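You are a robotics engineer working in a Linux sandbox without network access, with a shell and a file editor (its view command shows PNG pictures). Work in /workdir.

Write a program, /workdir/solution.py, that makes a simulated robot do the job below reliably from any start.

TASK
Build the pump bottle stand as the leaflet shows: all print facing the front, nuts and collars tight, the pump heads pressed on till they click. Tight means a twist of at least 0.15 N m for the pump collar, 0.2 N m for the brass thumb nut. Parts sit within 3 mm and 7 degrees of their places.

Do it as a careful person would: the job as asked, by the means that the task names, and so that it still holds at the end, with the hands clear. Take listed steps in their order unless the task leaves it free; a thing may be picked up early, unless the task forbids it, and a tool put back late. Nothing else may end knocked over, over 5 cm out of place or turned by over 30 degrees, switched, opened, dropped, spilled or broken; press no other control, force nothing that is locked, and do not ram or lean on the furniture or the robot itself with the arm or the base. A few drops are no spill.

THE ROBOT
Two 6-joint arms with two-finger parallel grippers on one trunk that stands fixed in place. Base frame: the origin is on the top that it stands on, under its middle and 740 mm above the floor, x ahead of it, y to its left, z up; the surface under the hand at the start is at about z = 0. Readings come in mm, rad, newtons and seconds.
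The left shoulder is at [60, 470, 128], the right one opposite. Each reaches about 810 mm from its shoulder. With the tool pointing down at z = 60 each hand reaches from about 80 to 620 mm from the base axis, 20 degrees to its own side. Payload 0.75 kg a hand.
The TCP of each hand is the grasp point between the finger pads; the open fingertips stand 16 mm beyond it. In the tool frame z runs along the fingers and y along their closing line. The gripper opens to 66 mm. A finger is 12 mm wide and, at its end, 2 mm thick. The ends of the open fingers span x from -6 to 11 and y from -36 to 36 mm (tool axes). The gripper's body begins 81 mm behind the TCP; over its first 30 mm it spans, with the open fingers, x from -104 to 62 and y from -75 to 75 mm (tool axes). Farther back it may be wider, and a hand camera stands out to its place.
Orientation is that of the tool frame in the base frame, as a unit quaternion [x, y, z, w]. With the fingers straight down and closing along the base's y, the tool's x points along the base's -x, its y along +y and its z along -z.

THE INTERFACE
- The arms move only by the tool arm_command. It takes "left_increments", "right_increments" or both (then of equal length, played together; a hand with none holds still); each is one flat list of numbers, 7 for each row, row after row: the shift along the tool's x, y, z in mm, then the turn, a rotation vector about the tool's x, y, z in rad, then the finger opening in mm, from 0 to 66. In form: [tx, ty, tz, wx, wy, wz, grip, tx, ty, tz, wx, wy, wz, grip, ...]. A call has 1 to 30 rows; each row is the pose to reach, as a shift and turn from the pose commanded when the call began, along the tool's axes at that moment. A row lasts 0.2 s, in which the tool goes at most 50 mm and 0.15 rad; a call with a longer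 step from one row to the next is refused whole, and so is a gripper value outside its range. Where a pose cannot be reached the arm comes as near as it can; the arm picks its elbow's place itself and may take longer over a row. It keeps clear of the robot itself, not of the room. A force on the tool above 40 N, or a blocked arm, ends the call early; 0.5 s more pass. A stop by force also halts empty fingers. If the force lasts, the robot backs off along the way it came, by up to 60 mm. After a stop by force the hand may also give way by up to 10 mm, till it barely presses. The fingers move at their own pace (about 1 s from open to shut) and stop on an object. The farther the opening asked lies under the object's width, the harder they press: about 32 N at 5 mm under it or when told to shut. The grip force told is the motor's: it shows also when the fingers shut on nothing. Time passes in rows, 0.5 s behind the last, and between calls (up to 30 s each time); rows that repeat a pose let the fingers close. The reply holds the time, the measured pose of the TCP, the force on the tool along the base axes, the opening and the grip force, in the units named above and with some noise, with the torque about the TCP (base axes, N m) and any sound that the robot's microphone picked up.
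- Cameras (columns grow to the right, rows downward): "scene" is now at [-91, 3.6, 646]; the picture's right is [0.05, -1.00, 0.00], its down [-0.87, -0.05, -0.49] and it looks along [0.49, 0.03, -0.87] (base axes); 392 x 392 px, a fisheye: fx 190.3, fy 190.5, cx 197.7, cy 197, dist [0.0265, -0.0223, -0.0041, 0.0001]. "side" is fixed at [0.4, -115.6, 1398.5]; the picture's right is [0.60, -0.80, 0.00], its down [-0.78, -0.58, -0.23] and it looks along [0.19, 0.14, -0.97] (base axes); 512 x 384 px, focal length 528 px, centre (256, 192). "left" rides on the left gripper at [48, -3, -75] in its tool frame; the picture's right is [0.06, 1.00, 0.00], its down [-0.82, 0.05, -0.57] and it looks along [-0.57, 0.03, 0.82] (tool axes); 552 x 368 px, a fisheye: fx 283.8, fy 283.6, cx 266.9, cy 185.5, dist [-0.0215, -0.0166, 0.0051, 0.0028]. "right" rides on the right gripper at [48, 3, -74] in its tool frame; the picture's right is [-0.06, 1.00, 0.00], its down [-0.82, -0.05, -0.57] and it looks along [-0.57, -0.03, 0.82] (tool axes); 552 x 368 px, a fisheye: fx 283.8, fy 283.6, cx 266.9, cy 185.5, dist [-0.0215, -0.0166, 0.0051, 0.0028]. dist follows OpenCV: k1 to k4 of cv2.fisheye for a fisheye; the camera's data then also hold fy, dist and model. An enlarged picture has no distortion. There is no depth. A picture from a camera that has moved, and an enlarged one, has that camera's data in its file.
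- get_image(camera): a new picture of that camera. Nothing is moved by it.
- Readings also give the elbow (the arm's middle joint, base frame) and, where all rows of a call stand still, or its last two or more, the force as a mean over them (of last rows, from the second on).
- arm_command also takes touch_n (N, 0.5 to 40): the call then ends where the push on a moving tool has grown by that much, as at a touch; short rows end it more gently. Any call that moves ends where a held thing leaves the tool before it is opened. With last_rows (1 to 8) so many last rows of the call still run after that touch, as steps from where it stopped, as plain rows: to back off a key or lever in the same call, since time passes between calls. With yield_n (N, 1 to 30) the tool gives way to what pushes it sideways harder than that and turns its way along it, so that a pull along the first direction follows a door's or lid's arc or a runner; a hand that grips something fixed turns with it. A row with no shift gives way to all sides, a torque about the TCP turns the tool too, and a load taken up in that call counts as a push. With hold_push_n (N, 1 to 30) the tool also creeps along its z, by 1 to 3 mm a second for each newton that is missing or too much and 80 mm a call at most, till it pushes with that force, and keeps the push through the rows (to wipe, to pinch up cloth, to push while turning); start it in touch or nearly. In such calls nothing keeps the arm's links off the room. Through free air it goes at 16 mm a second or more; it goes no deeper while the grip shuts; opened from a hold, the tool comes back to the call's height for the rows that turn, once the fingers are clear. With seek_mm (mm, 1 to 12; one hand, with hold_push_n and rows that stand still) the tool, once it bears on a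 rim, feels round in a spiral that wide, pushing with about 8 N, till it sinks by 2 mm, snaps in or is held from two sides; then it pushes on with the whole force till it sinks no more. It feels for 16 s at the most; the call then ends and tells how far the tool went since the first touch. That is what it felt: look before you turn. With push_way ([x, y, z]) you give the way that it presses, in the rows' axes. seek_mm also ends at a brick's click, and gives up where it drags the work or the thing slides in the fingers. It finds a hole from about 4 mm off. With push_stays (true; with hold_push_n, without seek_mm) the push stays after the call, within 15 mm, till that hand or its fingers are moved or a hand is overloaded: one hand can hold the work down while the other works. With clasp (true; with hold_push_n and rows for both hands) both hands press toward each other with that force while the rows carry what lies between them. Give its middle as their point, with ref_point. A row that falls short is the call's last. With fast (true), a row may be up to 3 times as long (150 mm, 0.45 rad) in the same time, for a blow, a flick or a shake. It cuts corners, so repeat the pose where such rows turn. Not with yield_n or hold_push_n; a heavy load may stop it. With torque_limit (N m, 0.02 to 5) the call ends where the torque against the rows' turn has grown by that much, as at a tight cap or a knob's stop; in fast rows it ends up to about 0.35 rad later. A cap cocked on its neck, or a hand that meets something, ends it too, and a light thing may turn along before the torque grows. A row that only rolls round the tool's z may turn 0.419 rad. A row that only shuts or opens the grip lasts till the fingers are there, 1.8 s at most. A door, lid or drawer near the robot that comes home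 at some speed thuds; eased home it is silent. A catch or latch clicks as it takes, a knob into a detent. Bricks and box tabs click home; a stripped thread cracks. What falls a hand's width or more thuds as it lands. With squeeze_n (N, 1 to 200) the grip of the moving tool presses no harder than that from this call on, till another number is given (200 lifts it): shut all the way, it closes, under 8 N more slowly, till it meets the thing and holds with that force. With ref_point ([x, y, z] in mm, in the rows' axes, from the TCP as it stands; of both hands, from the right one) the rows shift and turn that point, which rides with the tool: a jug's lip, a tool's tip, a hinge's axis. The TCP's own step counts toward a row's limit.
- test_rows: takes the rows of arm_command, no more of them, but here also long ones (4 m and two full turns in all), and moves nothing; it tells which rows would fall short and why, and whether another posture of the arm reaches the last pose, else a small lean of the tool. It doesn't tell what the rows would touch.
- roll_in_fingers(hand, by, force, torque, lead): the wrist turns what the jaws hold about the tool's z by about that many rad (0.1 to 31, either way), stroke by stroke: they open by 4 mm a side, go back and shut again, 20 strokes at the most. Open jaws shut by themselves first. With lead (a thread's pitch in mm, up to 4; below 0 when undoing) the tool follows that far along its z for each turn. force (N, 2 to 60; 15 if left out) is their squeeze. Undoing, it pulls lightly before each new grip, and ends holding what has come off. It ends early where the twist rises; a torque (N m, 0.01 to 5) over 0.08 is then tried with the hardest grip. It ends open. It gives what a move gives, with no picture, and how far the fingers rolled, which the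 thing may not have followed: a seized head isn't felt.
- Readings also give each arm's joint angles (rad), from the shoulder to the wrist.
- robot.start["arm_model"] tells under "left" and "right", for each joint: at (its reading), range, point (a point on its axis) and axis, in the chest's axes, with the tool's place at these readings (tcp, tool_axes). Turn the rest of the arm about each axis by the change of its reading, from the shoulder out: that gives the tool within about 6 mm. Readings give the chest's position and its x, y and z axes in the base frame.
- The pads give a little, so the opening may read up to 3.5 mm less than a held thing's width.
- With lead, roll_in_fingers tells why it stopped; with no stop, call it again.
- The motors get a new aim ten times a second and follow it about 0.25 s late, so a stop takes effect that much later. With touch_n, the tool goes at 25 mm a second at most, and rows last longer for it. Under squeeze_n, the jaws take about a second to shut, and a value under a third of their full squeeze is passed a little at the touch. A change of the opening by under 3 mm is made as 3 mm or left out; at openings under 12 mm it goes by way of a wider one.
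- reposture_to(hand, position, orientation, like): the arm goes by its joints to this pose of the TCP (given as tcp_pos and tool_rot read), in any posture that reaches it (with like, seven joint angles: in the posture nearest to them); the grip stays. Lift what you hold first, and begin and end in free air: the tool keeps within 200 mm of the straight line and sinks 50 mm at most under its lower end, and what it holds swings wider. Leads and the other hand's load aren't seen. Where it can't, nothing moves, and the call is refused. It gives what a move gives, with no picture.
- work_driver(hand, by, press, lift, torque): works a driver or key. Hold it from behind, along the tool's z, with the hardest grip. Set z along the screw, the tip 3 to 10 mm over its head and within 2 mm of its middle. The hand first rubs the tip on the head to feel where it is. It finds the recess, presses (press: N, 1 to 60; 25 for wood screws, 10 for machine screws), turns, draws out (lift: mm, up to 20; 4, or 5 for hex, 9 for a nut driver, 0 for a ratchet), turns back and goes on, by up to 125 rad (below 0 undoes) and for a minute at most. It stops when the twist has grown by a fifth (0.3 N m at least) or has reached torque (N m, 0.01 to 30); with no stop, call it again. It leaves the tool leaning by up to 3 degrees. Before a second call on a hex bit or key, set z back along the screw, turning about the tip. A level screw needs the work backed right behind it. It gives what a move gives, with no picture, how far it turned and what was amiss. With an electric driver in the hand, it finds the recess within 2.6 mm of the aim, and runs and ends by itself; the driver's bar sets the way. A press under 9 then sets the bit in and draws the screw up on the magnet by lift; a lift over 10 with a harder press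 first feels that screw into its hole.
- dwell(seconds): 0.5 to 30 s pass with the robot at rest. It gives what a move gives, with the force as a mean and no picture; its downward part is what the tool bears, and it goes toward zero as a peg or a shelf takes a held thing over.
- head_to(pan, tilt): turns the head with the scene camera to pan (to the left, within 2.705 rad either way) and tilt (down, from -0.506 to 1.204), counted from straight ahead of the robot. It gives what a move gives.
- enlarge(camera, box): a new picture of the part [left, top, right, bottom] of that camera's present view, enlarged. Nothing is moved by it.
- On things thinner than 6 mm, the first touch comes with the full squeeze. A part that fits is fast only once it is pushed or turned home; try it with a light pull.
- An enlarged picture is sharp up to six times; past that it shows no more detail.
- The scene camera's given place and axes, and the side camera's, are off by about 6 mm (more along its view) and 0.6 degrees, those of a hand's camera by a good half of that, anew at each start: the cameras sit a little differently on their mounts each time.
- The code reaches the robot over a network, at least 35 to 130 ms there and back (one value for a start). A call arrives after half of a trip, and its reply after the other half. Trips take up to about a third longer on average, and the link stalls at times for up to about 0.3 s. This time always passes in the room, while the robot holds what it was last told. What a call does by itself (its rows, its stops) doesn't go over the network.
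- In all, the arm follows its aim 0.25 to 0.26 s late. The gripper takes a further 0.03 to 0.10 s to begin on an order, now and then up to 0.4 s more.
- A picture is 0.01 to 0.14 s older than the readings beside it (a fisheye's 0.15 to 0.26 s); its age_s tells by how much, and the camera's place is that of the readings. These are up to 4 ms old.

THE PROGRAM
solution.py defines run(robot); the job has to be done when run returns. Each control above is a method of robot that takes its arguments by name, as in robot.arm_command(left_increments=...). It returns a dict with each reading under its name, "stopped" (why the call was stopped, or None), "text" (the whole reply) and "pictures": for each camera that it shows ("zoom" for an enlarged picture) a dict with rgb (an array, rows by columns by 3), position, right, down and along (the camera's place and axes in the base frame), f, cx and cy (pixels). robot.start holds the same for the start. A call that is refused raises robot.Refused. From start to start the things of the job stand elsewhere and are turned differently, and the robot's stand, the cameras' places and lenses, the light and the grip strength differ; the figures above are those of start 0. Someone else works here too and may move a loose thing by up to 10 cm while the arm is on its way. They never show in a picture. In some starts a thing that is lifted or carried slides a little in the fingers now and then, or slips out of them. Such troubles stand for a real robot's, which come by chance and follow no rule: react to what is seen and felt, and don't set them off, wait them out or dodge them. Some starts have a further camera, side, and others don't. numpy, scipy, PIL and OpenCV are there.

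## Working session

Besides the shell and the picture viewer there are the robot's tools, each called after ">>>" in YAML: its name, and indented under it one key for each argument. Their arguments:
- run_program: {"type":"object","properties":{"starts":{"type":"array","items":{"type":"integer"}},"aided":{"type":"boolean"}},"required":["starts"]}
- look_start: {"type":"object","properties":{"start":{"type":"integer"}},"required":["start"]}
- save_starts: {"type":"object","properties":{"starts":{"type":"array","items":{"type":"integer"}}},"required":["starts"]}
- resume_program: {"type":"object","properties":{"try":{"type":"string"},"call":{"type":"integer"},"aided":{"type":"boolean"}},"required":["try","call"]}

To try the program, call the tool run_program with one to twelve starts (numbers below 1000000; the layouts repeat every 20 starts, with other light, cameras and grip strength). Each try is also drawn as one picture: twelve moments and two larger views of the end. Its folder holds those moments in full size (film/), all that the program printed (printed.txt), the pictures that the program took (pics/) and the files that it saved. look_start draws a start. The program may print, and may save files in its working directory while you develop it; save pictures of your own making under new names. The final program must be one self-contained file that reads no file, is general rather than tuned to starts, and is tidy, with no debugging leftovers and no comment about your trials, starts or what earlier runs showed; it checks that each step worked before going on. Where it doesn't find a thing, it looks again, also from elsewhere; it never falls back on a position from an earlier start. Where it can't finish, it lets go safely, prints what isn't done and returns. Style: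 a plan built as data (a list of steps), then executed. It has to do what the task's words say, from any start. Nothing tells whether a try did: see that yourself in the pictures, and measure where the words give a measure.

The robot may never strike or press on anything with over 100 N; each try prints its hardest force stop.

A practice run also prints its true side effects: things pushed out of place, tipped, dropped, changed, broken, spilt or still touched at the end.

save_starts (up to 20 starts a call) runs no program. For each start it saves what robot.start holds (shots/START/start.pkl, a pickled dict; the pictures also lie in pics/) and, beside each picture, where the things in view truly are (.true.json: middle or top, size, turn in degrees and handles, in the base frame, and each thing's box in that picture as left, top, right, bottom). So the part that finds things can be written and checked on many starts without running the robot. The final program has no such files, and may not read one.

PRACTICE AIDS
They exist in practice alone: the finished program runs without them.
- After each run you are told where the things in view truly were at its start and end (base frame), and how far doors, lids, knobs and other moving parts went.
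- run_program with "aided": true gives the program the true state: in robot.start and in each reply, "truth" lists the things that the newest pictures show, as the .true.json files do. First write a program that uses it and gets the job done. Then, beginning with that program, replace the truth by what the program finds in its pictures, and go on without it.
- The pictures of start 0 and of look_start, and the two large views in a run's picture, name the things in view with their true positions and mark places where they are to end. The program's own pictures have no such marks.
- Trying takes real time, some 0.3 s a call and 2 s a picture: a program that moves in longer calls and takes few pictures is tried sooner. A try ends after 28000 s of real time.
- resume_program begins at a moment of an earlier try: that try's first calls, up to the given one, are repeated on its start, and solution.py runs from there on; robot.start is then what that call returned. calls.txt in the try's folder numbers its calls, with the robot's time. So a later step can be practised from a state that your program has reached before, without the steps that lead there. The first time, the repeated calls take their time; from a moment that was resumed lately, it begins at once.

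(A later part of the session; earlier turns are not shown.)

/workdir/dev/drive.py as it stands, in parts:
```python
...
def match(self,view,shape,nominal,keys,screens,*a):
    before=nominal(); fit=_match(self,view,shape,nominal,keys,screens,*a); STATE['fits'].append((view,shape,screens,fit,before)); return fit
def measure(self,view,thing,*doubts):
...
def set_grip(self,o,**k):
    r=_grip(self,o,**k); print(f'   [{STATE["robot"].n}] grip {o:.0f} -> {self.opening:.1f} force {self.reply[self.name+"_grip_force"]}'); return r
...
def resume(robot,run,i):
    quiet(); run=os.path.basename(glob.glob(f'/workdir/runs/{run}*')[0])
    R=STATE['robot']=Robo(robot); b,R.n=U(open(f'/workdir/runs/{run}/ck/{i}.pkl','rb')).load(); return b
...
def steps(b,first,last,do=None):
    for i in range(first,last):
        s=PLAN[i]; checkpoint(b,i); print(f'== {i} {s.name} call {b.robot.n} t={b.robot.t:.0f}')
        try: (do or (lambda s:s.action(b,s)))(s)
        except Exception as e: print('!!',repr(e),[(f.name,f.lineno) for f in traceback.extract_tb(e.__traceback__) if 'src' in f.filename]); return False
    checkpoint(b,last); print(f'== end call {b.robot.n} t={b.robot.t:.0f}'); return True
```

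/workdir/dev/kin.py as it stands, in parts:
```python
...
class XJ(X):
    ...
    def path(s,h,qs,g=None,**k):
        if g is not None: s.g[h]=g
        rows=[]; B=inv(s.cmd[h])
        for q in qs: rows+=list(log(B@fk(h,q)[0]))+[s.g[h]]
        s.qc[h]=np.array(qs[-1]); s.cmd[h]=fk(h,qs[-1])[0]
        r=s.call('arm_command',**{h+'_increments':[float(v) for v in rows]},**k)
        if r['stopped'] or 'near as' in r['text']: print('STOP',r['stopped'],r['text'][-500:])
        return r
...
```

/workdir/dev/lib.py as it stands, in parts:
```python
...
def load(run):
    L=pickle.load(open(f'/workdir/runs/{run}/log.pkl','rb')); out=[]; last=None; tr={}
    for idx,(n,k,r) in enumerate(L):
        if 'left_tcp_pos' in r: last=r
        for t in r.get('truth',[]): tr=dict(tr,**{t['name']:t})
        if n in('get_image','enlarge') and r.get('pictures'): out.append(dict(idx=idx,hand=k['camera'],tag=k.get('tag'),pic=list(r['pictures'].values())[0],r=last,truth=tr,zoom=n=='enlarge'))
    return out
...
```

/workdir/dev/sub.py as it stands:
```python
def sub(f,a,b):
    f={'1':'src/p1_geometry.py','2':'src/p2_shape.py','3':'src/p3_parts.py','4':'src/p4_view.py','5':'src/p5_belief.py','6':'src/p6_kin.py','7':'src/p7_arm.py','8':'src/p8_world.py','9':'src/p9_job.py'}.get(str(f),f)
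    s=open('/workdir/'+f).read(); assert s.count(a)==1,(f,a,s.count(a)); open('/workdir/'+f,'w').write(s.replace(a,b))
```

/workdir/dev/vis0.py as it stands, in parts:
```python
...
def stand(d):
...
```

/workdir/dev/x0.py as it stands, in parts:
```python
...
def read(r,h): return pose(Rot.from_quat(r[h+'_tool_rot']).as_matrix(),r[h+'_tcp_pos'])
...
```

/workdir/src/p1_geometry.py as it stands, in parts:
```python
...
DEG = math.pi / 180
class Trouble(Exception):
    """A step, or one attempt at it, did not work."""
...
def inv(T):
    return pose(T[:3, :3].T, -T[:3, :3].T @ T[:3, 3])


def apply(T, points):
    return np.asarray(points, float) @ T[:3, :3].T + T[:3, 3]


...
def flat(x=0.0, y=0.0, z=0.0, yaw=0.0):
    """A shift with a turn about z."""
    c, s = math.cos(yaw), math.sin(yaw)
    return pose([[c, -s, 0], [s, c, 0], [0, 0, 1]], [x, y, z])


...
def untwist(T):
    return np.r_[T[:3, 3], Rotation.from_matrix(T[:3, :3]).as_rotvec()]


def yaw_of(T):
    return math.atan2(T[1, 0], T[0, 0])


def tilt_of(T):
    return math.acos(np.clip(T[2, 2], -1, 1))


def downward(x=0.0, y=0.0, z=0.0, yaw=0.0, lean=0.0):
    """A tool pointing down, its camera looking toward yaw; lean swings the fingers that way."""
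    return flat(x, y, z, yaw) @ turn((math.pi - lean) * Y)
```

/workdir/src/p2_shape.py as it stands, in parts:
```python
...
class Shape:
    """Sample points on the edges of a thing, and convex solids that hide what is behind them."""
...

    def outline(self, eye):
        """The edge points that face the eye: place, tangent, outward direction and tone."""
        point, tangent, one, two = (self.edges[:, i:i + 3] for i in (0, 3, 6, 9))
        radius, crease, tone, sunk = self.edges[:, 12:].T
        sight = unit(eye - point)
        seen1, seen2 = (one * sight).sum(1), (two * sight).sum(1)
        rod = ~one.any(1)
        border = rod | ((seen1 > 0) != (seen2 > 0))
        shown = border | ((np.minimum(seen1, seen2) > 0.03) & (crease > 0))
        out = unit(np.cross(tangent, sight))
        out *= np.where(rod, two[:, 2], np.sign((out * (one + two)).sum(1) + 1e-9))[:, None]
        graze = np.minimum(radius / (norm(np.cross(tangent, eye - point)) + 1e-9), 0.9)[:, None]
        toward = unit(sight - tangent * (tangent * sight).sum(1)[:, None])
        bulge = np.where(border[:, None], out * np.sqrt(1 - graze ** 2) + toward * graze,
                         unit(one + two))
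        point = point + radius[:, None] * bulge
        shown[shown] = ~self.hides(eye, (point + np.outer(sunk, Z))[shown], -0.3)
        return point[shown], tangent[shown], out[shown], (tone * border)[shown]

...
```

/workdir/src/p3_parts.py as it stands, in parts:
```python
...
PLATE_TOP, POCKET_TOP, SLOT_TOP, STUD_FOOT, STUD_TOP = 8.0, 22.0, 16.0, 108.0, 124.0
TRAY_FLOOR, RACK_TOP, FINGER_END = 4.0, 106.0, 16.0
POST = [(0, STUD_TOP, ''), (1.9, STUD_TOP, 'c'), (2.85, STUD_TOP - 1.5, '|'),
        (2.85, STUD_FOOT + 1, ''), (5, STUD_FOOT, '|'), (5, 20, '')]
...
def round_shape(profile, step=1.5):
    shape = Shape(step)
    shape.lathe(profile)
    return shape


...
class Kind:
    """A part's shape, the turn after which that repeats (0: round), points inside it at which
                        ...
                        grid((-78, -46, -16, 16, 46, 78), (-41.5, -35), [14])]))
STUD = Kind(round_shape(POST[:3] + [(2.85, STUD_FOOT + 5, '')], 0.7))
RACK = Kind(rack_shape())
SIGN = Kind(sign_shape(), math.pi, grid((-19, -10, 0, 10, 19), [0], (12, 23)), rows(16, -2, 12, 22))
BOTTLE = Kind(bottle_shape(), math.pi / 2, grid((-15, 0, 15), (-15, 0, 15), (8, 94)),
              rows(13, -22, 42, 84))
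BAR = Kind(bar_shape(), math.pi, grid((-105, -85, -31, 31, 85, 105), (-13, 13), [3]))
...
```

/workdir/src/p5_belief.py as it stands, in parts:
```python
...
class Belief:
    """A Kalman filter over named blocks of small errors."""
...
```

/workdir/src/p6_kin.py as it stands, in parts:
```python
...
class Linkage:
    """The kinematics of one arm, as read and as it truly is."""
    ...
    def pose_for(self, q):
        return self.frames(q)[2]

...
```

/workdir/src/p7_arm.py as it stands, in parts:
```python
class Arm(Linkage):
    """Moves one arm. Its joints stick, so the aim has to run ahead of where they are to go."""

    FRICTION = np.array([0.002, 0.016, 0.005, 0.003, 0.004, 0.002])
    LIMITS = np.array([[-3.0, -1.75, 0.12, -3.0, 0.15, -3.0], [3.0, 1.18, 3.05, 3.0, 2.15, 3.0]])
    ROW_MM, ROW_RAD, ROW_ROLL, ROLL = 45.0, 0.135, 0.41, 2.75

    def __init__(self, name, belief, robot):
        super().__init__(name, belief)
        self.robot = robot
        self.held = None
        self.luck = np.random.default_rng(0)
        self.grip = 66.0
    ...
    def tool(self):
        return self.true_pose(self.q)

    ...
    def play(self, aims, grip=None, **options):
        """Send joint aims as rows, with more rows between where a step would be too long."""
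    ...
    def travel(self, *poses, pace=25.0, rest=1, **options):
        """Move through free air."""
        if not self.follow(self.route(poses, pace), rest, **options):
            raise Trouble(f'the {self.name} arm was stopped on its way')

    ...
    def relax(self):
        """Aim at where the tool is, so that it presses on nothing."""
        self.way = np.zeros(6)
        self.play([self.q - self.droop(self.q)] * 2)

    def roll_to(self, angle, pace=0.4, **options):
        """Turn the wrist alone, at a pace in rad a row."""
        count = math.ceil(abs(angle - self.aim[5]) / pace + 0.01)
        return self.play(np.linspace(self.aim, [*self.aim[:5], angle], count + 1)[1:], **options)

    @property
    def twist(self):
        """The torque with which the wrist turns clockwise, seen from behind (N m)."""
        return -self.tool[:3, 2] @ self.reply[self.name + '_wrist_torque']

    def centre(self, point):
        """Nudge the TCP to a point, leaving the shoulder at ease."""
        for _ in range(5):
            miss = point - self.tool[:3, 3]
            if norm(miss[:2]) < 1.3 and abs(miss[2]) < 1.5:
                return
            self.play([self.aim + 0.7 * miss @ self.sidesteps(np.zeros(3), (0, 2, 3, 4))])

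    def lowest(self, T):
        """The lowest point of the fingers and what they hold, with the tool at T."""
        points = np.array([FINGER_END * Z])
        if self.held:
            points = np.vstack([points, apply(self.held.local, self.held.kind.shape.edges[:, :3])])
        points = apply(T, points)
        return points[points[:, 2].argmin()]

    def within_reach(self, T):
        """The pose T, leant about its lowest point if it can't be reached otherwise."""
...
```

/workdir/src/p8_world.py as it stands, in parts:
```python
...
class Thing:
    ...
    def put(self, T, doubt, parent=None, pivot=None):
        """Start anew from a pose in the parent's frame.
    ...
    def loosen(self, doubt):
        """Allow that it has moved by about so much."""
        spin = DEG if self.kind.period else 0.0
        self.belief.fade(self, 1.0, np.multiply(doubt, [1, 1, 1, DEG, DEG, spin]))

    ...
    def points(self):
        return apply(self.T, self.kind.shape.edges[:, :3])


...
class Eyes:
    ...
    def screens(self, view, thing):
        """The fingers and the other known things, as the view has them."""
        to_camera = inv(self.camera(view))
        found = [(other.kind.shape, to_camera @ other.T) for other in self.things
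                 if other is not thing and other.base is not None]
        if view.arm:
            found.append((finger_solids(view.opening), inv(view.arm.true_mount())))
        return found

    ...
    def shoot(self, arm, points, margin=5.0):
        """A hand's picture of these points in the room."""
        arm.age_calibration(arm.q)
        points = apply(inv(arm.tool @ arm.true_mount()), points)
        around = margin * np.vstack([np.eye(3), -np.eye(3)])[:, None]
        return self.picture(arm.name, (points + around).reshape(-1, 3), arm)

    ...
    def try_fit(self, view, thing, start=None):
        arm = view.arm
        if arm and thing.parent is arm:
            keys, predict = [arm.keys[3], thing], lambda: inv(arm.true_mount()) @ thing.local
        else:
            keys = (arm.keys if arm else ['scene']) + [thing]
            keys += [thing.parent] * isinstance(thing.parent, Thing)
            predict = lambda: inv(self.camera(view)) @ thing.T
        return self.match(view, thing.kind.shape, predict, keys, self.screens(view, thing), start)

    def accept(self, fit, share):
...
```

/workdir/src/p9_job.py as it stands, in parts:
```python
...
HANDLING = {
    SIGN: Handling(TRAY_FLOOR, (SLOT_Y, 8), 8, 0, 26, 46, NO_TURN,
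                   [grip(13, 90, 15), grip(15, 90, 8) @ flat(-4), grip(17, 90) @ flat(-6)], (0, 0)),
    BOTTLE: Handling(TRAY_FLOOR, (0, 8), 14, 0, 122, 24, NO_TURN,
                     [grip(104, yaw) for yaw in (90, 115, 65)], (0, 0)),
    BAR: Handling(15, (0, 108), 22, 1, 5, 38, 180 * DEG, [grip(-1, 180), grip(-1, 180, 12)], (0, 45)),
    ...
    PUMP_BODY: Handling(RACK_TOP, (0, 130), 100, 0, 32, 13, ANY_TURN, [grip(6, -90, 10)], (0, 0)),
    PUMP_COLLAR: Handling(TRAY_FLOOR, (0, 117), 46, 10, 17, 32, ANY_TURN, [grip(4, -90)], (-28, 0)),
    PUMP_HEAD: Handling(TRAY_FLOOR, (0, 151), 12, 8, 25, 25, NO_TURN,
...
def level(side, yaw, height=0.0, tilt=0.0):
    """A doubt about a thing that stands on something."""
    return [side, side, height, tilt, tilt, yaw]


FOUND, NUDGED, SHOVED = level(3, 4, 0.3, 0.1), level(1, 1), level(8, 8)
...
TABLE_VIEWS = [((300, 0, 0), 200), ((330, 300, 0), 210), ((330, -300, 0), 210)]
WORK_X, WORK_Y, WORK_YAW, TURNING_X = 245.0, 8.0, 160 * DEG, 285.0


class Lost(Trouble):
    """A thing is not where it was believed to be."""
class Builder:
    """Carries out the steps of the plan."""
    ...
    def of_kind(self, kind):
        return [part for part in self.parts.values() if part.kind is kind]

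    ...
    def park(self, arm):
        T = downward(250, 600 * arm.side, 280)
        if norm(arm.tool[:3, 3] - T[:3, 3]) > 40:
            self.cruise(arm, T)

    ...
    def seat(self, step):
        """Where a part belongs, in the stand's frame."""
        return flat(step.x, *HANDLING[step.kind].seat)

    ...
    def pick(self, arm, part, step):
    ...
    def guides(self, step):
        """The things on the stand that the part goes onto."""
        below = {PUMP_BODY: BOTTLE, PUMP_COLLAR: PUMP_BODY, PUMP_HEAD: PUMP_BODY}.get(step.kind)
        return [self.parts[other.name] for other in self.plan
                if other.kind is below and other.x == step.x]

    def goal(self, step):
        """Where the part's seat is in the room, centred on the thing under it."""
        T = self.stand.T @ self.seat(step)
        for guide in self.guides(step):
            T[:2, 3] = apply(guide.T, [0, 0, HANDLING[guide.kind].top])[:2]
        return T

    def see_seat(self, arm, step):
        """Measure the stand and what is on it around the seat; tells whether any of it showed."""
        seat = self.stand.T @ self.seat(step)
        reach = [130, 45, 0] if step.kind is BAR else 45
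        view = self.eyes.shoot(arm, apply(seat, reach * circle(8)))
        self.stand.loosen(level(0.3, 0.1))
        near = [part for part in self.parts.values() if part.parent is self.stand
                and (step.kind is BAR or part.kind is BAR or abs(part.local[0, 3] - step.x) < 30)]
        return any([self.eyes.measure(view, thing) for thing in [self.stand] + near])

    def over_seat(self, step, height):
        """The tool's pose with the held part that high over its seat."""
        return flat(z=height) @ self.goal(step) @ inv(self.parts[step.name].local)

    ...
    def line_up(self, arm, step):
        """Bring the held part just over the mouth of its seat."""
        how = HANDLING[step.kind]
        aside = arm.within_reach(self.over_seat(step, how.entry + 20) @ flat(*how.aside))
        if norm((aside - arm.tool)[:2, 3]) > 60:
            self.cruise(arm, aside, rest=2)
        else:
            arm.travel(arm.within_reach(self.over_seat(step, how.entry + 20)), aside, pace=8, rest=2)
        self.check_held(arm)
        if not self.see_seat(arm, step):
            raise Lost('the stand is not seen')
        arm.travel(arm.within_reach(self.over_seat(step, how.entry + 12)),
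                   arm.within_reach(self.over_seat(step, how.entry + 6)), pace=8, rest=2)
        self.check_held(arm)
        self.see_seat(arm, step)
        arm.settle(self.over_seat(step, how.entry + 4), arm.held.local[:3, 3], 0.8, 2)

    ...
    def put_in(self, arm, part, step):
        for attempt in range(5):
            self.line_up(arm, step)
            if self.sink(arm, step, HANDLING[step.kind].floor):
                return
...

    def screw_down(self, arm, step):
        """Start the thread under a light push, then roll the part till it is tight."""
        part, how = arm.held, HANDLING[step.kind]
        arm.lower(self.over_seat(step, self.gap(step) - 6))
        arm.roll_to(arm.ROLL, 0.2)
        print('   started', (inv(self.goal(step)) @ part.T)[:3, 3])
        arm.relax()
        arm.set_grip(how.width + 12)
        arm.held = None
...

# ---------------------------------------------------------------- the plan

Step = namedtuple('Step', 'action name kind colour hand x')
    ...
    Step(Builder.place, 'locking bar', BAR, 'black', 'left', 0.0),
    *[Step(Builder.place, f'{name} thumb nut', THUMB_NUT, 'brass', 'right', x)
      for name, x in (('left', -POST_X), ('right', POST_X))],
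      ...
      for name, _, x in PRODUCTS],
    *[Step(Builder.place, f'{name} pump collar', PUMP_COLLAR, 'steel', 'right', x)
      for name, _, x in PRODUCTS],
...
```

```bash
cd /workdir; cat runs/038*/log.txt | grep -v "see \|stopped=None" | cut -c1-200
```

```text
   [406] grip 44 -> 44.5 force 0.1
open [-0.31 -0.39 26.35] q5 92.7 lag 0.019 tw -0.02 44.5 [('bottle', [295.0, -12.0, 69.0], 163.0), ('collar', [295.0, -12.0, 128.0], -162.0)]
centred [ 2.52  0.38 19.08] q5 -58.2 lag 0.016 tw 0.03 44.5 [('bottle', [295.0, -12.0, 69.0], 163.0), ('collar', [295.0, -12.0, 128.0], -162.0)]
   [410] grip 0 -> 30.4 force 25.9
shut [ 2.85 -0.29 16.28] q5 -58.2 lag 0.016 tw 0.02 30.4 [('bottle', [294.0, -12.0, 69.0], 163.0), ('collar', [294.0, -12.0, 129.0], -162.0)]
on [ 2.5  -0.65 16.51] q5 -56.3 lag 0.023 tw 0.07 30.4 [('bottle', [294.0, -12.0, 70.0], 161.0), ('collar', [294.0, -13.0, 129.0], -164.0)]
on [ 2.43 -0.48 16.72] q5 -55.2 lag 0.043 tw 0.39 30.4 [('bottle', [294.0, -12.0, 70.0], 160.0), ('collar', [294.0, -13.0, 129.0], -165.0)]
on [ 2.3  -0.68 16.85] q5 -53.0 lag 0.045 tw 0.45 30.4 [('bottle', [294.0, -12.0, 70.0], 160.0), ('collar', [294.0, -13.0, 129.0], -167.0)]
on [ 2.03 -0.86 17.05] q5 -51.3 lag 0.055 tw 0.52 30.4 [('bottle', [294.0, -12.0, 70.0], 160.0), ('collar', [293.0, -13.0, 129.0], -169.0)]
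on [ 2.32 -1.17 17.14] q5 -49.0 lag 0.055 tw 0.58 30.4 [('bottle', [294.0, -12.0, 70.0], 160.0), ('collar', [293.0, -13.0, 130.0], -170.0)]
on [ 2.71 -1.7  17.37] q5 -46.2 lag 0.046 tw 0.50 30.8 [('bottle', [294.0, -13.0, 70.0], 160.0), ('collar', [293.0, -13.0, 130.0], -170.0)]
on [ 3.1  -2.14 17.54] q5 -44.0 lag 0.048 tw 0.50 30.8 [('bottle', [294.0, -13.0, 70.0], 160.0), ('collar', [292.0, -14.0, 130.0], -170.0)]
on [ 2.86 -2.09 17.65] q5 -41.4 lag 0.043 tw 0.42 30.8 [('bottle', [294.0, -13.0, 70.0], 160.0), ('collar', [292.0, -14.0, 130.0], -170.0)]
on [ 2.79 -2.06 17.77] q5 -39.0 lag 0.041 tw 0.40 30.8 [('bottle', [294.0, -13.0, 70.0], 160.0), ('collar', [292.0, -13.0, 130.0], -171.0)]
on [ 2.51 -2.31 17.87] q5 -36.9 lag 0.044 tw 0.39 30.8 [('bottle', [294.0, -13.0, 70.0], 160.0), ('collar', [292.0, -14.0, 130.0], -171.0)]
on [ 2.6  -2.4  18.05] q5 -34.5 lag 0.043 tw 0.33 30.8 [('bottle', [294.0, -13.0, 71.0], 160.0), ('collar', [292.0, -14.0, 130.0], -171.0)]
on [ 2.61 -2.42 18.34] q5 -31.9 lag 0.037 tw 0.27 30.8 [('bottle', [294.0, -13.0, 71.0], 160.0), ('collar', [292.0, -13.0, 130.0], -171.0)]
on [ 2.82 -2.42 18.43] q5 -29.4 lag 0.033 tw 0.26 30.8 [('bottle', [294.0, -12.0, 71.0], 160.0), ('collar', [292.0, -13.0, 130.0], -171.0)]
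on [ 2.34 -2.4  18.65] q5 -27.1 lag 0.034 tw 0.19 30.4 [('bottle', [293.0, -13.0, 71.0], 160.0), ('collar', [292.0, -13.0, 130.0], -171.0)]
on [ 2.15 -2.24 18.77] q5 -24.9 lag 0.035 tw 0.27 30.4 [('bottle', [294.0, -12.0, 71.0], 160.0), ('collar', [292.0, -13.0, 131.0], -171.0)]
on [ 1.77 -2.28 18.97] q5 -23.5 lag 0.050 tw 0.39 30.0 [('bottle', [293.0, -13.0, 71.0], 160.0), ('collar', [292.0, -13.0, 131.0], -171.0)]
on [ 1.56 -2.35 19.16] q5 -21.1 lag 0.049 tw 0.49 30.0 [('bottle', [293.0, -13.0, 71.0], 160.0), ('collar', [292.0, -13.0, 131.0], -171.0)]
on [ 1.25 -2.48 19.56] q5 -19.2 lag 0.055 tw 0.56 30.0 [('bottle', [293.0, -13.0, 72.0], 160.0), ('collar', [292.0, -13.0, 131.0], -172.0)]
on [ 1.78 -2.36 19.64] q5 -17.0 lag 0.057 tw 0.55 30.4 [('bottle', [293.0, -13.0, 72.0], 160.0), ('collar', [292.0, -13.0, 131.0], -172.0)]
on [ 1.58 -2.38 19.76] q5 -14.3 lag 0.050 tw 0.50 30.8 [('bottle', [293.0, -13.0, 72.0], 160.0), ('collar', [292.0, -13.0, 131.0], -172.0)]
on [ 1.4  -2.32 19.95] q5 -12.2 lag 0.054 tw 0.48 30.8 [('bottle', [293.0, -13.0, 72.0], 160.0), ('collar', [292.0, -13.0, 131.0], -172.0)]
on [ 1.16 -2.53 20.06] q5 -9.8 lag 0.050 tw 0.49 30.8 [('bottle', [293.0, -13.0, 72.0], 160.0), ('collar', [292.0, -13.0, 131.0], -173.0)]
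off [ 1.27 -2.56 20.26] q5 -9.9 lag 0.013 tw -0.02 30.8 [('bottle', [293.0, -13.0, 72.0], 160.0), ('collar', [292.0, -13.0, 132.0], -172.0)]
off [ 1.41 -2.53 20.56] q5 -11.8 lag 0.005 tw -0.02 30.8 [('bottle', [294.0, -12.0, 72.0], 162.0), ('collar', [292.0, -13.0, 132.0], -170.0)]
off [ 1.56 -2.49 20.86] q5 -13.3 lag -0.008 tw -0.30 30.8 [('bottle', [293.0, -13.0, 73.0], 163.0), ('collar', [292.0, -13.0, 132.0], -169.0)]
off [ 1.68 -2.46 21.05] q5 -15.8 lag -0.003 tw -0.29 30.8 [('bottle', [294.0, -13.0, 73.0], 163.0), ('collar', [292.0, -13.0, 132.0], -169.0)]
off [ 1.69 -2.32 21.07] q5 -18.3 lag -0.000 tw -0.23 30.8 [('bottle', [294.0, -13.0, 73.0], 163.0), ('collar', [292.0, -13.0, 132.0], -169.0)]
off [ 1.78 -2.25 21.17] q5 -20.8 lag 0.002 tw -0.16 30.4 [('bottle', [294.0, -13.0, 73.0], 163.0), ('collar', [292.0, -13.0, 132.0], -169.0)]
off [ 1.85 -2.2  21.26] q5 -22.6 lag -0.005 tw -0.28 30.0 [('bottle', [294.0, -12.0, 73.0], 163.0), ('collar', [292.0, -13.0, 132.0], -168.0)]
off [ 1.99 -2.04 21.36] q5 -24.8 lag -0.007 tw -0.41 30.0 [('bottle', [294.0, -12.0, 73.0], 163.0), ('collar', [292.0, -13.0, 132.0], -168.0)]
off [ 2.02 -1.96 21.37] q5 -26.4 lag -0.020 tw -0.44 30.0 [('bottle', [294.0, -12.0, 73.0], 163.0), ('collar', [293.0, -12.0, 132.0], -167.0)]
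off [ 2.12 -2.01 21.25] q5 -29.2 lag -0.011 tw -0.39 30.0 [('bottle', [294.0, -12.0, 73.0], 163.0), ('collar', [292.0, -12.0, 132.0], -165.0)]
off [ 2.18 -2.   21.36] q5 -31.6 lag -0.008 tw -0.29 30.0 [('bottle', [294.0, -12.0, 73.0], 163.0), ('collar', [292.0, -12.0, 133.0], -162.0)]
off [ 2.35 -2.1  21.46] q5 -34.3 lag -0.001 tw -0.19 30.0 [('bottle', [294.0, -12.0, 73.0], 163.0), ('collar', [292.0, -12.0, 133.0], -160.0)]
```

```bash
cd /workdir; cat > solution.py <<'E'
import sys; sys.path.insert(0,'/workdir/dev')
from drive import *
def run(robot):
    b=resume(robot,'035_start108',13); a=b.arms['right']; rng=np.random.default_rng(1); L=[]
    for T in (downward(236,8,215,70*DEG,0),downward(295,-12,215,70*DEG)):
        a.travel(a.within_reach(T)); a.relax(); base=a.aim.copy()
        for i in range(22):
            a.play([base+rng.uniform(-1,1,6)*[.01,.02,.012,.015,.02,.02]]*2)
            L.append((a.aim.copy(),a.q.copy(),a.force.copy(),np.array(a.reply['right_wrist_torque']),a.reply['right_joint angles']))
    pickle.dump(L,open('k.pkl','wb'))
E
```

```text
(no output)
```

>>> resume_program:
  try: "035_start108"
  call: 362

```text
start 108: the program ran to its end; ended at 803 s after 48 calls; force stops 0; side effects: none; picture: runs/039_start108/film.png
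truly, at the start (base frame, mm): bottle stand middle [331.0, 15.0, 62.0], turned -143.0 degrees; shampoo bottle middle [388.0, 331.0, 65.0], turned 111.0 degrees; shampoo sign middle [231.0, 257.0, 17.0], turned -89.0 degrees; pump body middle [440.0, -200.0, 72.0], turned -90.0 degrees; conditioner bottle middle [417.0, 225.0, 65.0], turned -33.0 degrees; conditioner sign middle [230.0, 397.0, 17.0], turned -89.0 degrees; pump body middle [440.0, -270.0, 72.0], turned -90.0 degrees; body wash bottle middle [405.0, 413.0, 65.0], turned -89.0 degrees; body wash sign middle [231.0, 327.0, 17.0], turned -89.0 degrees; pump body middle [440.0, -340.0, 72.0], turned -90.0 degrees; locking bar middle [306.0, 328.0, 18.0], turned -89.0 degrees; pump collar middle [305.0, -200.0, 13.0], turned -90.0 degrees; pump head middle [364.0, -200.0, 17.0], turned -90.0 degrees; pump collar middle [305.0, -270.0, 13.0], turned -90.0 degrees; pump head middle [364.0, -270.0, 17.0], turned -90.0 degrees; pump collar middle [305.0, -340.0, 13.0], turned -90.0 degrees
truly, at the end (base frame, mm): bottle stand middle [236.0, 8.0, 62.0], turned 161.0 degrees; shampoo bottle middle [295.0, -12.0, 69.0], turned 162.0 degrees; shampoo sign middle [307.0, 24.0, 21.0], turned 161.0 degrees; pump body middle [295.0, -12.0, 96.0], turned -49.0 degrees; conditioner bottle middle [236.0, 9.0, 69.0], turned 162.0 degrees; conditioner sign middle [248.0, 44.0, 21.0], turned 161.0 degrees; pump body middle [235.0, 9.0, 96.0], turned -49.0 degrees; body wash bottle middle [178.0, 28.0, 69.0], turned 161.0 degrees; body wash sign middle [190.0, 64.0, 21.0], turned 162.0 degrees; pump body middle [177.0, 27.0, 96.0], turned -27.0 degrees; locking bar middle [236.0, 8.0, 111.0], turned -18.0 degrees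; pump collar middle [305.0, -200.0, 13.0], turned -90.0 degrees; pump head middle [364.0, -200.0, 17.0], turned -90.0 degrees; pump collar middle [304.0, -270.0, 13.0], turned -90.0 degrees; pump head middle [364.0, -270.0, 17.0], turned -90.0 degrees; pump collar middle [304.0, -340.0, 13.0], turned -90.0 degrees
```

```bash
cd /workdir; cat > dev/k4.py <<'E'
import sys; sys.path.insert(0,'/workdir/dev')
from lib import *
L=pickle.load(open(glob.glob('/workdir/runs/039*/k.pkl')[0],'rb')); a=Linkage('right',Belief())
def J(q):
    T=a.pose_for(q); M=np.zeros((6,6))
    for j in range(6):
        U=a.pose_for(q+1e-5*np.eye(6)[j]); M[:3,j]=(U-T)[:3,3]/1e-5/1000; M[3:,j]=untwist(U@inv(T))[3:]/1e-5
    return M
for S in (L[:22],L[22:]):
    tau=np.array([J(q).T@np.r_[F,M] for aim,q,F,M,_ in S]); lag=np.array([aim-q for aim,q,*_ in S])
    print('q',S[0][1])
    for j in range(6):
        A=np.c_[lag[:,j],np.ones(len(S))]; c=np.linalg.lstsq(A,-tau[:,j],rcond=None)[0]
        print(j,'K %.1f zero lag %.4f res %.3f'%(c[0],-c[1]/c[0],np.std(A@c+tau[:,j])),'tau range',(-tau[:,j]).min().round(2),(-tau[:,j]).max().round(2),'lag range',lag[:,j].min().round(4),lag[:,j].max().round(4))
    print(np.linalg.inv(J(S[0][1]).T)[:3])
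E
python3 dev/k4.py
```

```text
q [ 1.21  0.6   0.73  0.04  1.84 -0.02]
0 K 86.1 zero lag 0.0008 res 0.281 tau range -0.67 0.47 lag range -0.0044 0.006
1 K 8.2 zero lag 0.0942 res 1.978 tau range -3.94 2.43 lag range -0.042 -0.0029
2 K -38.9 zero lag -0.0294 res 3.538 tau range -6.24 6.13 lag range -0.02 0.0049
3 K -1.2 zero lag 0.0210 res 0.137 tau range -0.32 0.33 lag range -0.0052 0.0066
4 K 237.8 zero lag 0.0012 res 2.333 tau range -5.29 5.77 lag range -0.0114 0.0159
5 K 8.5 zero lag 0.0028 res 0.031 tau range -0.06 0.07 lag range -0.0041 0.0069
[[ -1.84   2.21  -3.86  -0.03   1.72  -1.78]
 [  0.7    5.82 -10.17   0.06   4.33   0.87]
 [  0.     1.55  -6.14   0.05   4.59   0.18]]
q [ 1.09  0.62  0.69  0.03  1.86 -0.13]
0 K 68.3 zero lag 0.0005 res 0.251 tau range -0.62 0.59 lag range -0.0058 0.0061
1 K 17.0 zero lag -0.0081 res 1.877 tau range -3.77 2.71 lag range -0.0418 -0.0067
2 K 57.7 zero lag -0.0086 res 2.970 tau range -5.88 4.86 lag range -0.0211 0.0119
3 K 6.7 zero lag -0.0026 res 0.124 tau range -0.24 0.25 lag range -0.0038 0.0052
4 K 173.5 zero lag -0.0025 res 2.236 tau range -4.58 4.35 lag range -0.0134 0.0094
5 K 5.6 zero lag 0.0007 res 0.030 tau range -0.06 0.09 lag range -0.0052 0.0115
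[[ -1.73   3.07  -5.42  -0.03   2.4   -1.67]
 [  0.9    5.91 -10.45   0.06   4.52   1.04]
 [  0.     1.77  -6.57   0.04   4.81   0.14]]
```

```bash
cd /workdir; cat >> dev/k4.py <<'E'
print('----')
for S in (L[:22],L[22:]):
    lag=np.array([aim-q for aim,q,*_ in S]); F=np.array([s[2] for s in S]); M=np.array([s[3] for s in S]); q=S[0][1]
    R=flat(yaw=q[0])[:3,:3]; W=np.c_[F@R,M@R]
    A=np.c_[lag,np.ones(len(S))]; c=np.linalg.lstsq(A,W,rcond=None)[0]; print(c.T.round(1),(A@c-W).std(0))
    tau=np.array([J(q)[:3,:3].T@F for aim,q,F,M,_ in S])
    for j in range(3):
        A=np.c_[lag[:,j],np.ones(len(S))]; c=np.linalg.lstsq(A,-tau[:,j],rcond=None)[0]
        print(j,'K %.1f zero lag %.4f res %.3f'%(c[0],-c[1]/c[0],np.std(A@c+tau[:,j])))
    print(np.c_[lag[:,[1,2,4]]*1000,W[:,[0,2,4]],tau[:,1:]].round(1)[:14])
    print(J(q)[:3].T@R)
E
python3 dev/k4.py | sed -n '/----/,$p'
```

```text
----
[[ 446.6 -628.4 1490.2 1629.  2127.7 1435.3   -6.4]
 [-175.    18.1   -4.9   12.9    9.8   -1.9    0.6]
 [ 205.8 -106.4  812.7  924.9  958.8  835.5    0.9]
 [   0.6   -1.1    5.3   -8.8    3.     6.3   -0. ]
 [   5.    -1.2   -6.7   26.1  -20.4   42.1   -0.2]
 [   2.    -0.6    0.2   -3.3   -1.3    7.    -0. ]] [8.59 0.47 4.78 0.06 0.27 0.03]
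0 K 91.6 zero lag 0.0010 res 0.294
1 K 7.6 zero lag 0.1049 res 2.131
2 K -28.4 zero lag -0.0377 res 3.656
[[-12.2  -4.7 -11.4 -25.6  -9.6   0.2   2.6   6. ]
 [-32.9 -11.4   7.7   7.3  -1.3  -0.3   1.3  -0.6]
 [-17.8 -10.1  -7.  -20.2  -8.9   0.4   2.8   5.2]
 [-40.8   4.9  -6.2  10.    2.4   0.1  -0.4  -2. ]
 [-19.8  -3.9  -1.7   9.1   5.7   0.3  -2.1  -2.8]
 [-36.8 -16.4  15.9  27.1   7.6  -0.4  -1.5  -5.7]
 [-20.4 -20.   10.9   1.9  -1.   -0.    0.7   0. ]
 [-30.9 -11.5   5.   21.9   8.4   0.3  -2.3  -5.3]
 [-11.3 -11.4  -2.7 -25.  -11.4  -0.4   3.6   6.5]
 [-36.9 -15.5   3.9  -7.3  -9.1  -0.4   3.9   3.5]
 [-42.   -8.5  -1.8  -6.6  -9.7  -0.3   4.3   3.6]
 [-12.2 -11.1   1.6  -0.7   1.    0.4  -0.6  -0.2]
 [-21.1 -11.1   2.3 -15.5  -8.9  -0.2   3.1   4.5]
 [ -2.9  -8.9   5.7  -9.   -3.2  -0.4   0.8   2.1]]
[[-0.01  0.5   0.  ]
 [ 0.09  0.   -0.5 ]
 [-0.13 -0.   -0.29]
 [-0.    0.19  0.01]
 [-0.2  -0.    0.  ]
 [ 0.    0.    0.  ]]
[[ 641.8 -459.7  502.4 -878.  1156.3  387.    -7.8]
 [-129.9    3.    -8.9  -13.5   -3.3  -65.1    0.2]
 [ 396.9  -12.7  277.6 -463.8  426.   199.2    0.5]
 [  -4.9   -1.7   -0.3   -5.8    0.8    4.6   -0.1]
 [  18.     6.3  -23.9  -18.5  -48.    20.4   -0. ]
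 [  -0.1   -0.7   -0.2   -0.9   -1.3    5.3   -0. ]] [8.55 0.41 4.64 0.06 0.16 0.03]
0 K 67.4 zero lag 0.0004 res 0.273
1 K 21.2 zero lag -0.0123 res 1.938
2 K 50.2 zero lag -0.0093 res 3.006
[[-11.4  -8.2   5.8   8.8   6.1   0.1  -2.3  -2.8]
 [-21.1 -20.2   1.5  -5.2  -2.3   0.4   0.7   1.3]
 [-14.8  -0.6  -5.1 -24.4 -11.4  -0.3   3.6   6.1]
 [-32.1   4.8 -13.4  -4.1  -1.9   0.4   0.6   1. ]
 [-28.3  -3.3   1.3  -4.3  -4.4  -0.3   1.9   1.8]
 [-18.    2.5  -1.1   6.7   5.5   0.   -2.2  -2.4]
 [ -6.7  -5.7   5.8  -3.7  -0.6  -0.3  -0.    0.6]
 [-28.8  -2.5  -3.7 -19.1 -11.5  -0.3   4.1   5.5]
 [-32.1   4.2  -7.2  13.2   5.3   0.4  -1.5  -3.1]
 [-38.6  11.9  -0.8  20.6   7.5  -0.3  -2.   -4.6]
 [-20.3   9.5 -11.6  -0.5   1.5   0.3  -0.8  -0.4]
 [-39.8  -2.6   3.9  14.    2.1  -0.4   0.1  -2.3]
 [-19.8 -13.5   4.3  19.6   9.2   0.3  -3.   -5. ]
 [-11.1 -14.3   1.    4.1   4.    0.4  -1.7  -1.6]]
[[-0.01  0.51  0.  ]
 [ 0.09  0.   -0.51]
 [-0.12  0.   -0.28]
 [-0.    0.19  0.01]
 [-0.2  -0.    0.01]
 [ 0.    0.    0.  ]]
```

```bash
cd /workdir; PYTHONPATH=dev python3 - <<'E'
from sub import sub
sub(2,'''    def outline(self, eye):''','''    def join(self, other, T):
        """Take in another shape at the pose T."""
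        directions = other.edges[:, 3:12].reshape(-1, 3) @ T[:3, :3].T
        edges = np.c_[apply(T, other.edges[:, :3]), directions.reshape(-1, 9), other.edges[:, 12:]]
        self.edges = np.vstack([self.edges, edges])
        self.solids += [planes @ inv(T) for planes in other.solids]

    def outline(self, eye):''')
sub(3,"STUD = Kind(round_shape(POST[:3] + [(2.85, STUD_FOOT + 5, '')], 0.7))\n","")
sub(8,'''                 if other is not thing and other.base is not None]
        if view.arm:''','''                 if thing not in (other, other.parent) and other.base is not None]
        if view.arm:''')
sub(8,'''        return self.match(view, thing.kind.shape, predict, keys, self.screens(view, thing), start)
''','''        return self.match(view, self.laden(thing), predict, keys, self.screens(view, thing), start)

    def laden(self, thing):
        """The shape of a thing with all that sits on it."""
        shape = Shape()
        shape.join(thing.kind.shape, flat())
        for other in self.things:
            if other.parent is thing:
                shape.join(other.kind.shape, other.local)
        return shape
''')
sub(7,'''    def roll_to(self, angle, pace=0.4, **options):
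        """Turn the wrist alone, at a pace in rad a row."""
        count = math.ceil(abs(angle - self.aim[5]) / pace + 0.01)
        return self.play(np.linspace(self.aim, [*self.aim[:5], angle], count + 1)[1:], **options)
''','''    def push(self, force):
        """The change of aim with which the tool, held up where it is, presses down that hard."""
        heights = [self.pose_for(self.q + step)[2, 3] for step in 1e-4 * np.eye(6)]
        return force * (self.pose_for(self.q)[2, 3] - heights) / 1e-4 / self.STIFFNESS

    def roll_to(self, angle, pace=0.4, push=0.0, **options):
        """Turn the wrist, at a pace in rad a row and with a downward push in N."""
        count, aim = math.ceil(abs(angle - self.aim[5]) / pace + 0.01), self.aim + self.push(push)
        return self.play(np.linspace(aim, [*aim[:5], angle], count + 1)[1:], **options)
''')
sub(7,"return -self.tool[:3, 2] @ self.reply","return -self.pose_for(self.q)[:3, 2] @ self.reply")
sub(7,"    LIMITS = np","    STIFFNESS = 1000 * np.array([70.0, 220.0, 200.0, 40.0, 37.0, 10.0])\n    LIMITS = np")
s=open('/workdir/src/p9_job.py').read()
a=s.index('    def screw_down(self'); b=s.index('# ---------------------------------------------------------------- the plan')
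s=s[:a]+'''    def bring(self, step):
        """Fetch a part and put it in as far as it goes by itself; gives the arm that holds it."""
        arm, part = self.arms[step.hand], self.parts[step.name]
        self.park(self.arms['right' if step.hand == 'left' else 'left'])
        if arm.held is None:
            self.pick(arm, part, step)
        self.put_in(arm, part, step)
        return arm

    def let_go(self, arm, step):
        """Open the fingers; the part now counts as on the stand, though not yet as seated."""
        part, gap = arm.held, self.gap(step)
        arm.relax()
        arm.set_grip(min(66, arm.opening + 12))
        arm.held = None
        part.put(flat(z=max(gap, 0)) @ self.seat(step), level(0.7, 2, 2, 1.5), self.stand)

    def offset(self, arm, step):
        """Back off from a part on the stand and measure how it lies against its seat."""
        part, how = self.parts[step.name], HANDLING[step.kind]
        clear = part.points[:, 2].max() + 8 - arm.lowest(arm.tool)[2]
        arm.travel(arm.within_reach(flat(z=max(clear, 0)) @ arm.tool), pace=8, rest=2)
        view = self.see_seat(arm, step)
        if not self.eyes.measure(view, part, level(0.3, 1, 1, 0.5), level(2, 4, 5, 4)):
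            raise Lost(f'the {part.name} is not seen on the stand')
        off = inv(self.seat(step)) @ part.local
        print('   seated', off[:3, 3], tilt_of(off) / DEG, yaw_of(off) / DEG)
        return off

    def place(self, step):
        arm = self.bring(step)
        self.let_go(arm, step)
        self.offset(arm, step)

    # ------------------------------------------------------------ threads

    def screw_on(self, step):
        """Start the thread under a light push, run the part down in strokes and tighten it."""
        arm = self.bring(step)
        arm.roll_to(arm.ROLL, 0.2, push=2, torque_limit=0.15)
        self.let_go(arm, step)
        for _ in range(12):
            self.regrip(arm, step, -arm.ROLL, LIGHT_GRIP)
            if not arm.roll_to(arm.ROLL, 0.2, push=3, torque_limit=0.07):
                print('CK', self.robot.n)
                if self.tighten(arm, step):
                    break
        else:
            raise Trouble(f'the {step.name} does not get tight')
        self.loosen_grip(arm, step)
        self.offset(arm, step)

    def loosen_grip(self, arm, step):
        arm.relax()
        arm.set_grip(HANDLING[step.kind].width + 12, squeeze_n=FULL_GRIP)

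    def regrip(self, arm, step, angle, squeeze, inset=0.0):
        """Take hold of a part on its thread anew, with the wrist at that angle.

        The inset puts the part nearer to the middle of the pads, which lies off the wrist's axis.
        """
        part, how = self.parts[step.name], HANDLING[step.kind]
        self.loosen_grip(arm, step)
        arm.roll_to(angle)
        view = self.eyes.shoot(arm, part.points, 25)
        self.eyes.measure(view, self.stand, level(0.7, 0.3), level(4, 2))
        if not self.eyes.measure(view, part, level(0.2, 0, 1.5, 0.3), level(1, 0, 4, 3)):
            raise Lost(f'the {part.name} is not seen on its thread')
        middle = np.r_[part.T[:2, 3], self.goal(step)[2, 3] + FINGER_END + 3]
        arm.centre(middle - inset * arm.tool[:3, 0])
        arm.set_grip(0, squeeze_n=squeeze)
        print('   regrip gap', self.gap(step).round(1), apply(inv(arm.tool), part.T[:3, 3]))
        if not -4.5 < arm.opening - how.width < 2:
            raise Lost(f'the grip on the {part.name} failed')

    def tighten(self, arm, step):
        """Turn on in small steps with the full grip; tells whether the twist got high enough."""
        self.regrip(arm, step, -0.8, FULL_GRIP, inset=3)
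        twists = []
        while len(twists) < 16 and max(twists, default=0) < TWIST:
            arm.play([arm.aim + 0.04 * np.eye(6)[5]] * 2)
            twists.append(arm.twist)
        print('   twists', np.array(twists), apply(inv(arm.tool), self.parts[step.name].T[:3, 3]))
        return max(twists) > 0.85 * TWIST


'''+s[b:]
s=s.replace('''        """Measure the stand and what is on it around the seat; tells whether any of it showed."""''','''        """Measure the stand, and the parts that the step's part has to fit; gives the view."""''')
a=s.index("        self.stand.loosen(level(0.3, 0.1))"); b=s.index('    def over_seat')
s=s[:a]+'''        if not self.eyes.measure(view, self.stand, level(0.5, 0.2), SHOVED):
            raise Lost('the stand is not seen')
        for part in self.of_kind(BOTTLE) if step.kind is BAR else self.guides(step):
            self.eyes.measure(view, part, level(0.3, 0.3, 0.1, 0.2))
        return view

'''+s[b:]
s=s.replace('''        if not self.see_seat(arm, step):
            raise Lost('the stand is not seen')
''','''        self.see_seat(arm, step)
''')
s=s.replace("Step(Builder.place, f'{name} thumb nut'","Step(Builder.screw_on, f'{name} thumb nut'").replace("Step(Builder.place, f'{name} pump collar'","Step(Builder.screw_on, f'{name} pump collar'")
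s=s.replace("(0, 117), 46, 10, 17, 32","(0, 119.5), 43, 7, 17, 32")
s=s.replace("WORK_X, WORK_Y, WORK_YAW, TURNING_X = 245.0, 8.0, 160 * DEG, 285.0\n","WORK_X, WORK_Y, WORK_YAW, TURNING_X = 245.0, 8.0, 160 * DEG, 285.0\nLIGHT_GRIP, FULL_GRIP, TWIST = 15, 200, 0.3\n")
open('/workdir/src/p9_job.py','w').write(s)
E
cat > solution.py <<'E'
import sys; sys.path.insert(0,'/workdir/dev')
from drive import *
def run(robot):
    b=resume(robot,'026_start108',8)
    steps(b,8,16)
E
```

```text
(no output)
```

>>> resume_program:
  try: "026_start108"
  call: 261

```text
start 108: the program ran to its end; ended at 1952 s after 796 calls; force stops 0; side effects: none; picture: runs/040_start108/film.png
truly, at the start (base frame, mm): bottle stand middle [331.0, 15.0, 62.0], turned -143.0 degrees; shampoo bottle middle [388.0, 331.0, 65.0], turned 111.0 degrees; shampoo sign middle [231.0, 257.0, 17.0], turned -89.0 degrees; pump body middle [440.0, -200.0, 72.0], turned -90.0 degrees; conditioner bottle middle [417.0, 225.0, 65.0], turned -33.0 degrees; conditioner sign middle [230.0, 397.0, 17.0], turned -89.0 degrees; pump body middle [440.0, -270.0, 72.0], turned -90.0 degrees; body wash bottle middle [405.0, 413.0, 65.0], turned -89.0 degrees; body wash sign middle [231.0, 327.0, 17.0], turned -89.0 degrees; pump body middle [440.0, -340.0, 72.0], turned -90.0 degrees; locking bar middle [306.0, 328.0, 18.0], turned -89.0 degrees; pump collar middle [305.0, -200.0, 13.0], turned -90.0 degrees; pump head middle [364.0, -200.0, 17.0], turned -90.0 degrees; pump collar middle [305.0, -270.0, 13.0], turned -90.0 degrees; pump head middle [364.0, -270.0, 17.0], turned -90.0 degrees; pump collar middle [305.0, -340.0, 13.0], turned -90.0 degrees
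truly, at the end (base frame, mm): bottle stand middle [229.0, -17.0, 62.0], turned 158.0 degrees; shampoo bottle middle [287.0, -39.0, 69.0], turned 157.0 degrees; shampoo sign middle [301.0, -4.0, 21.0], turned 158.0 degrees; pump body middle [287.0, -39.0, 96.0], turned -51.0 degrees; conditioner bottle middle [229.0, -16.0, 69.0], turned 157.0 degrees; conditioner sign middle [243.0, 19.0, 21.0], turned 158.0 degrees; pump body middle [229.0, -17.0, 96.0], turned -54.0 degrees; body wash bottle middle [172.0, 6.0, 69.0], turned 157.0 degrees; body wash sign middle [186.0, 42.0, 21.0], turned 158.0 degrees; pump body middle [172.0, 6.0, 96.0], turned -42.0 degrees; locking bar middle [228.0, -16.0, 111.0], turned -22.0 degrees; pump collar middle [287.0, -39.0, 128.0], turned -168.0 degrees; pump head middle [364.0, -201.0, 17.0], turned -90.0 degrees; pump collar middle [229.0, -16.0, 128.0], turned -170.0 degrees; pump head middle [364.0, -271.0, 17.0], turned -90.0 degrees; pump collar middle [172.0, 6.0, 128.0], turned 44.0 degrees
```

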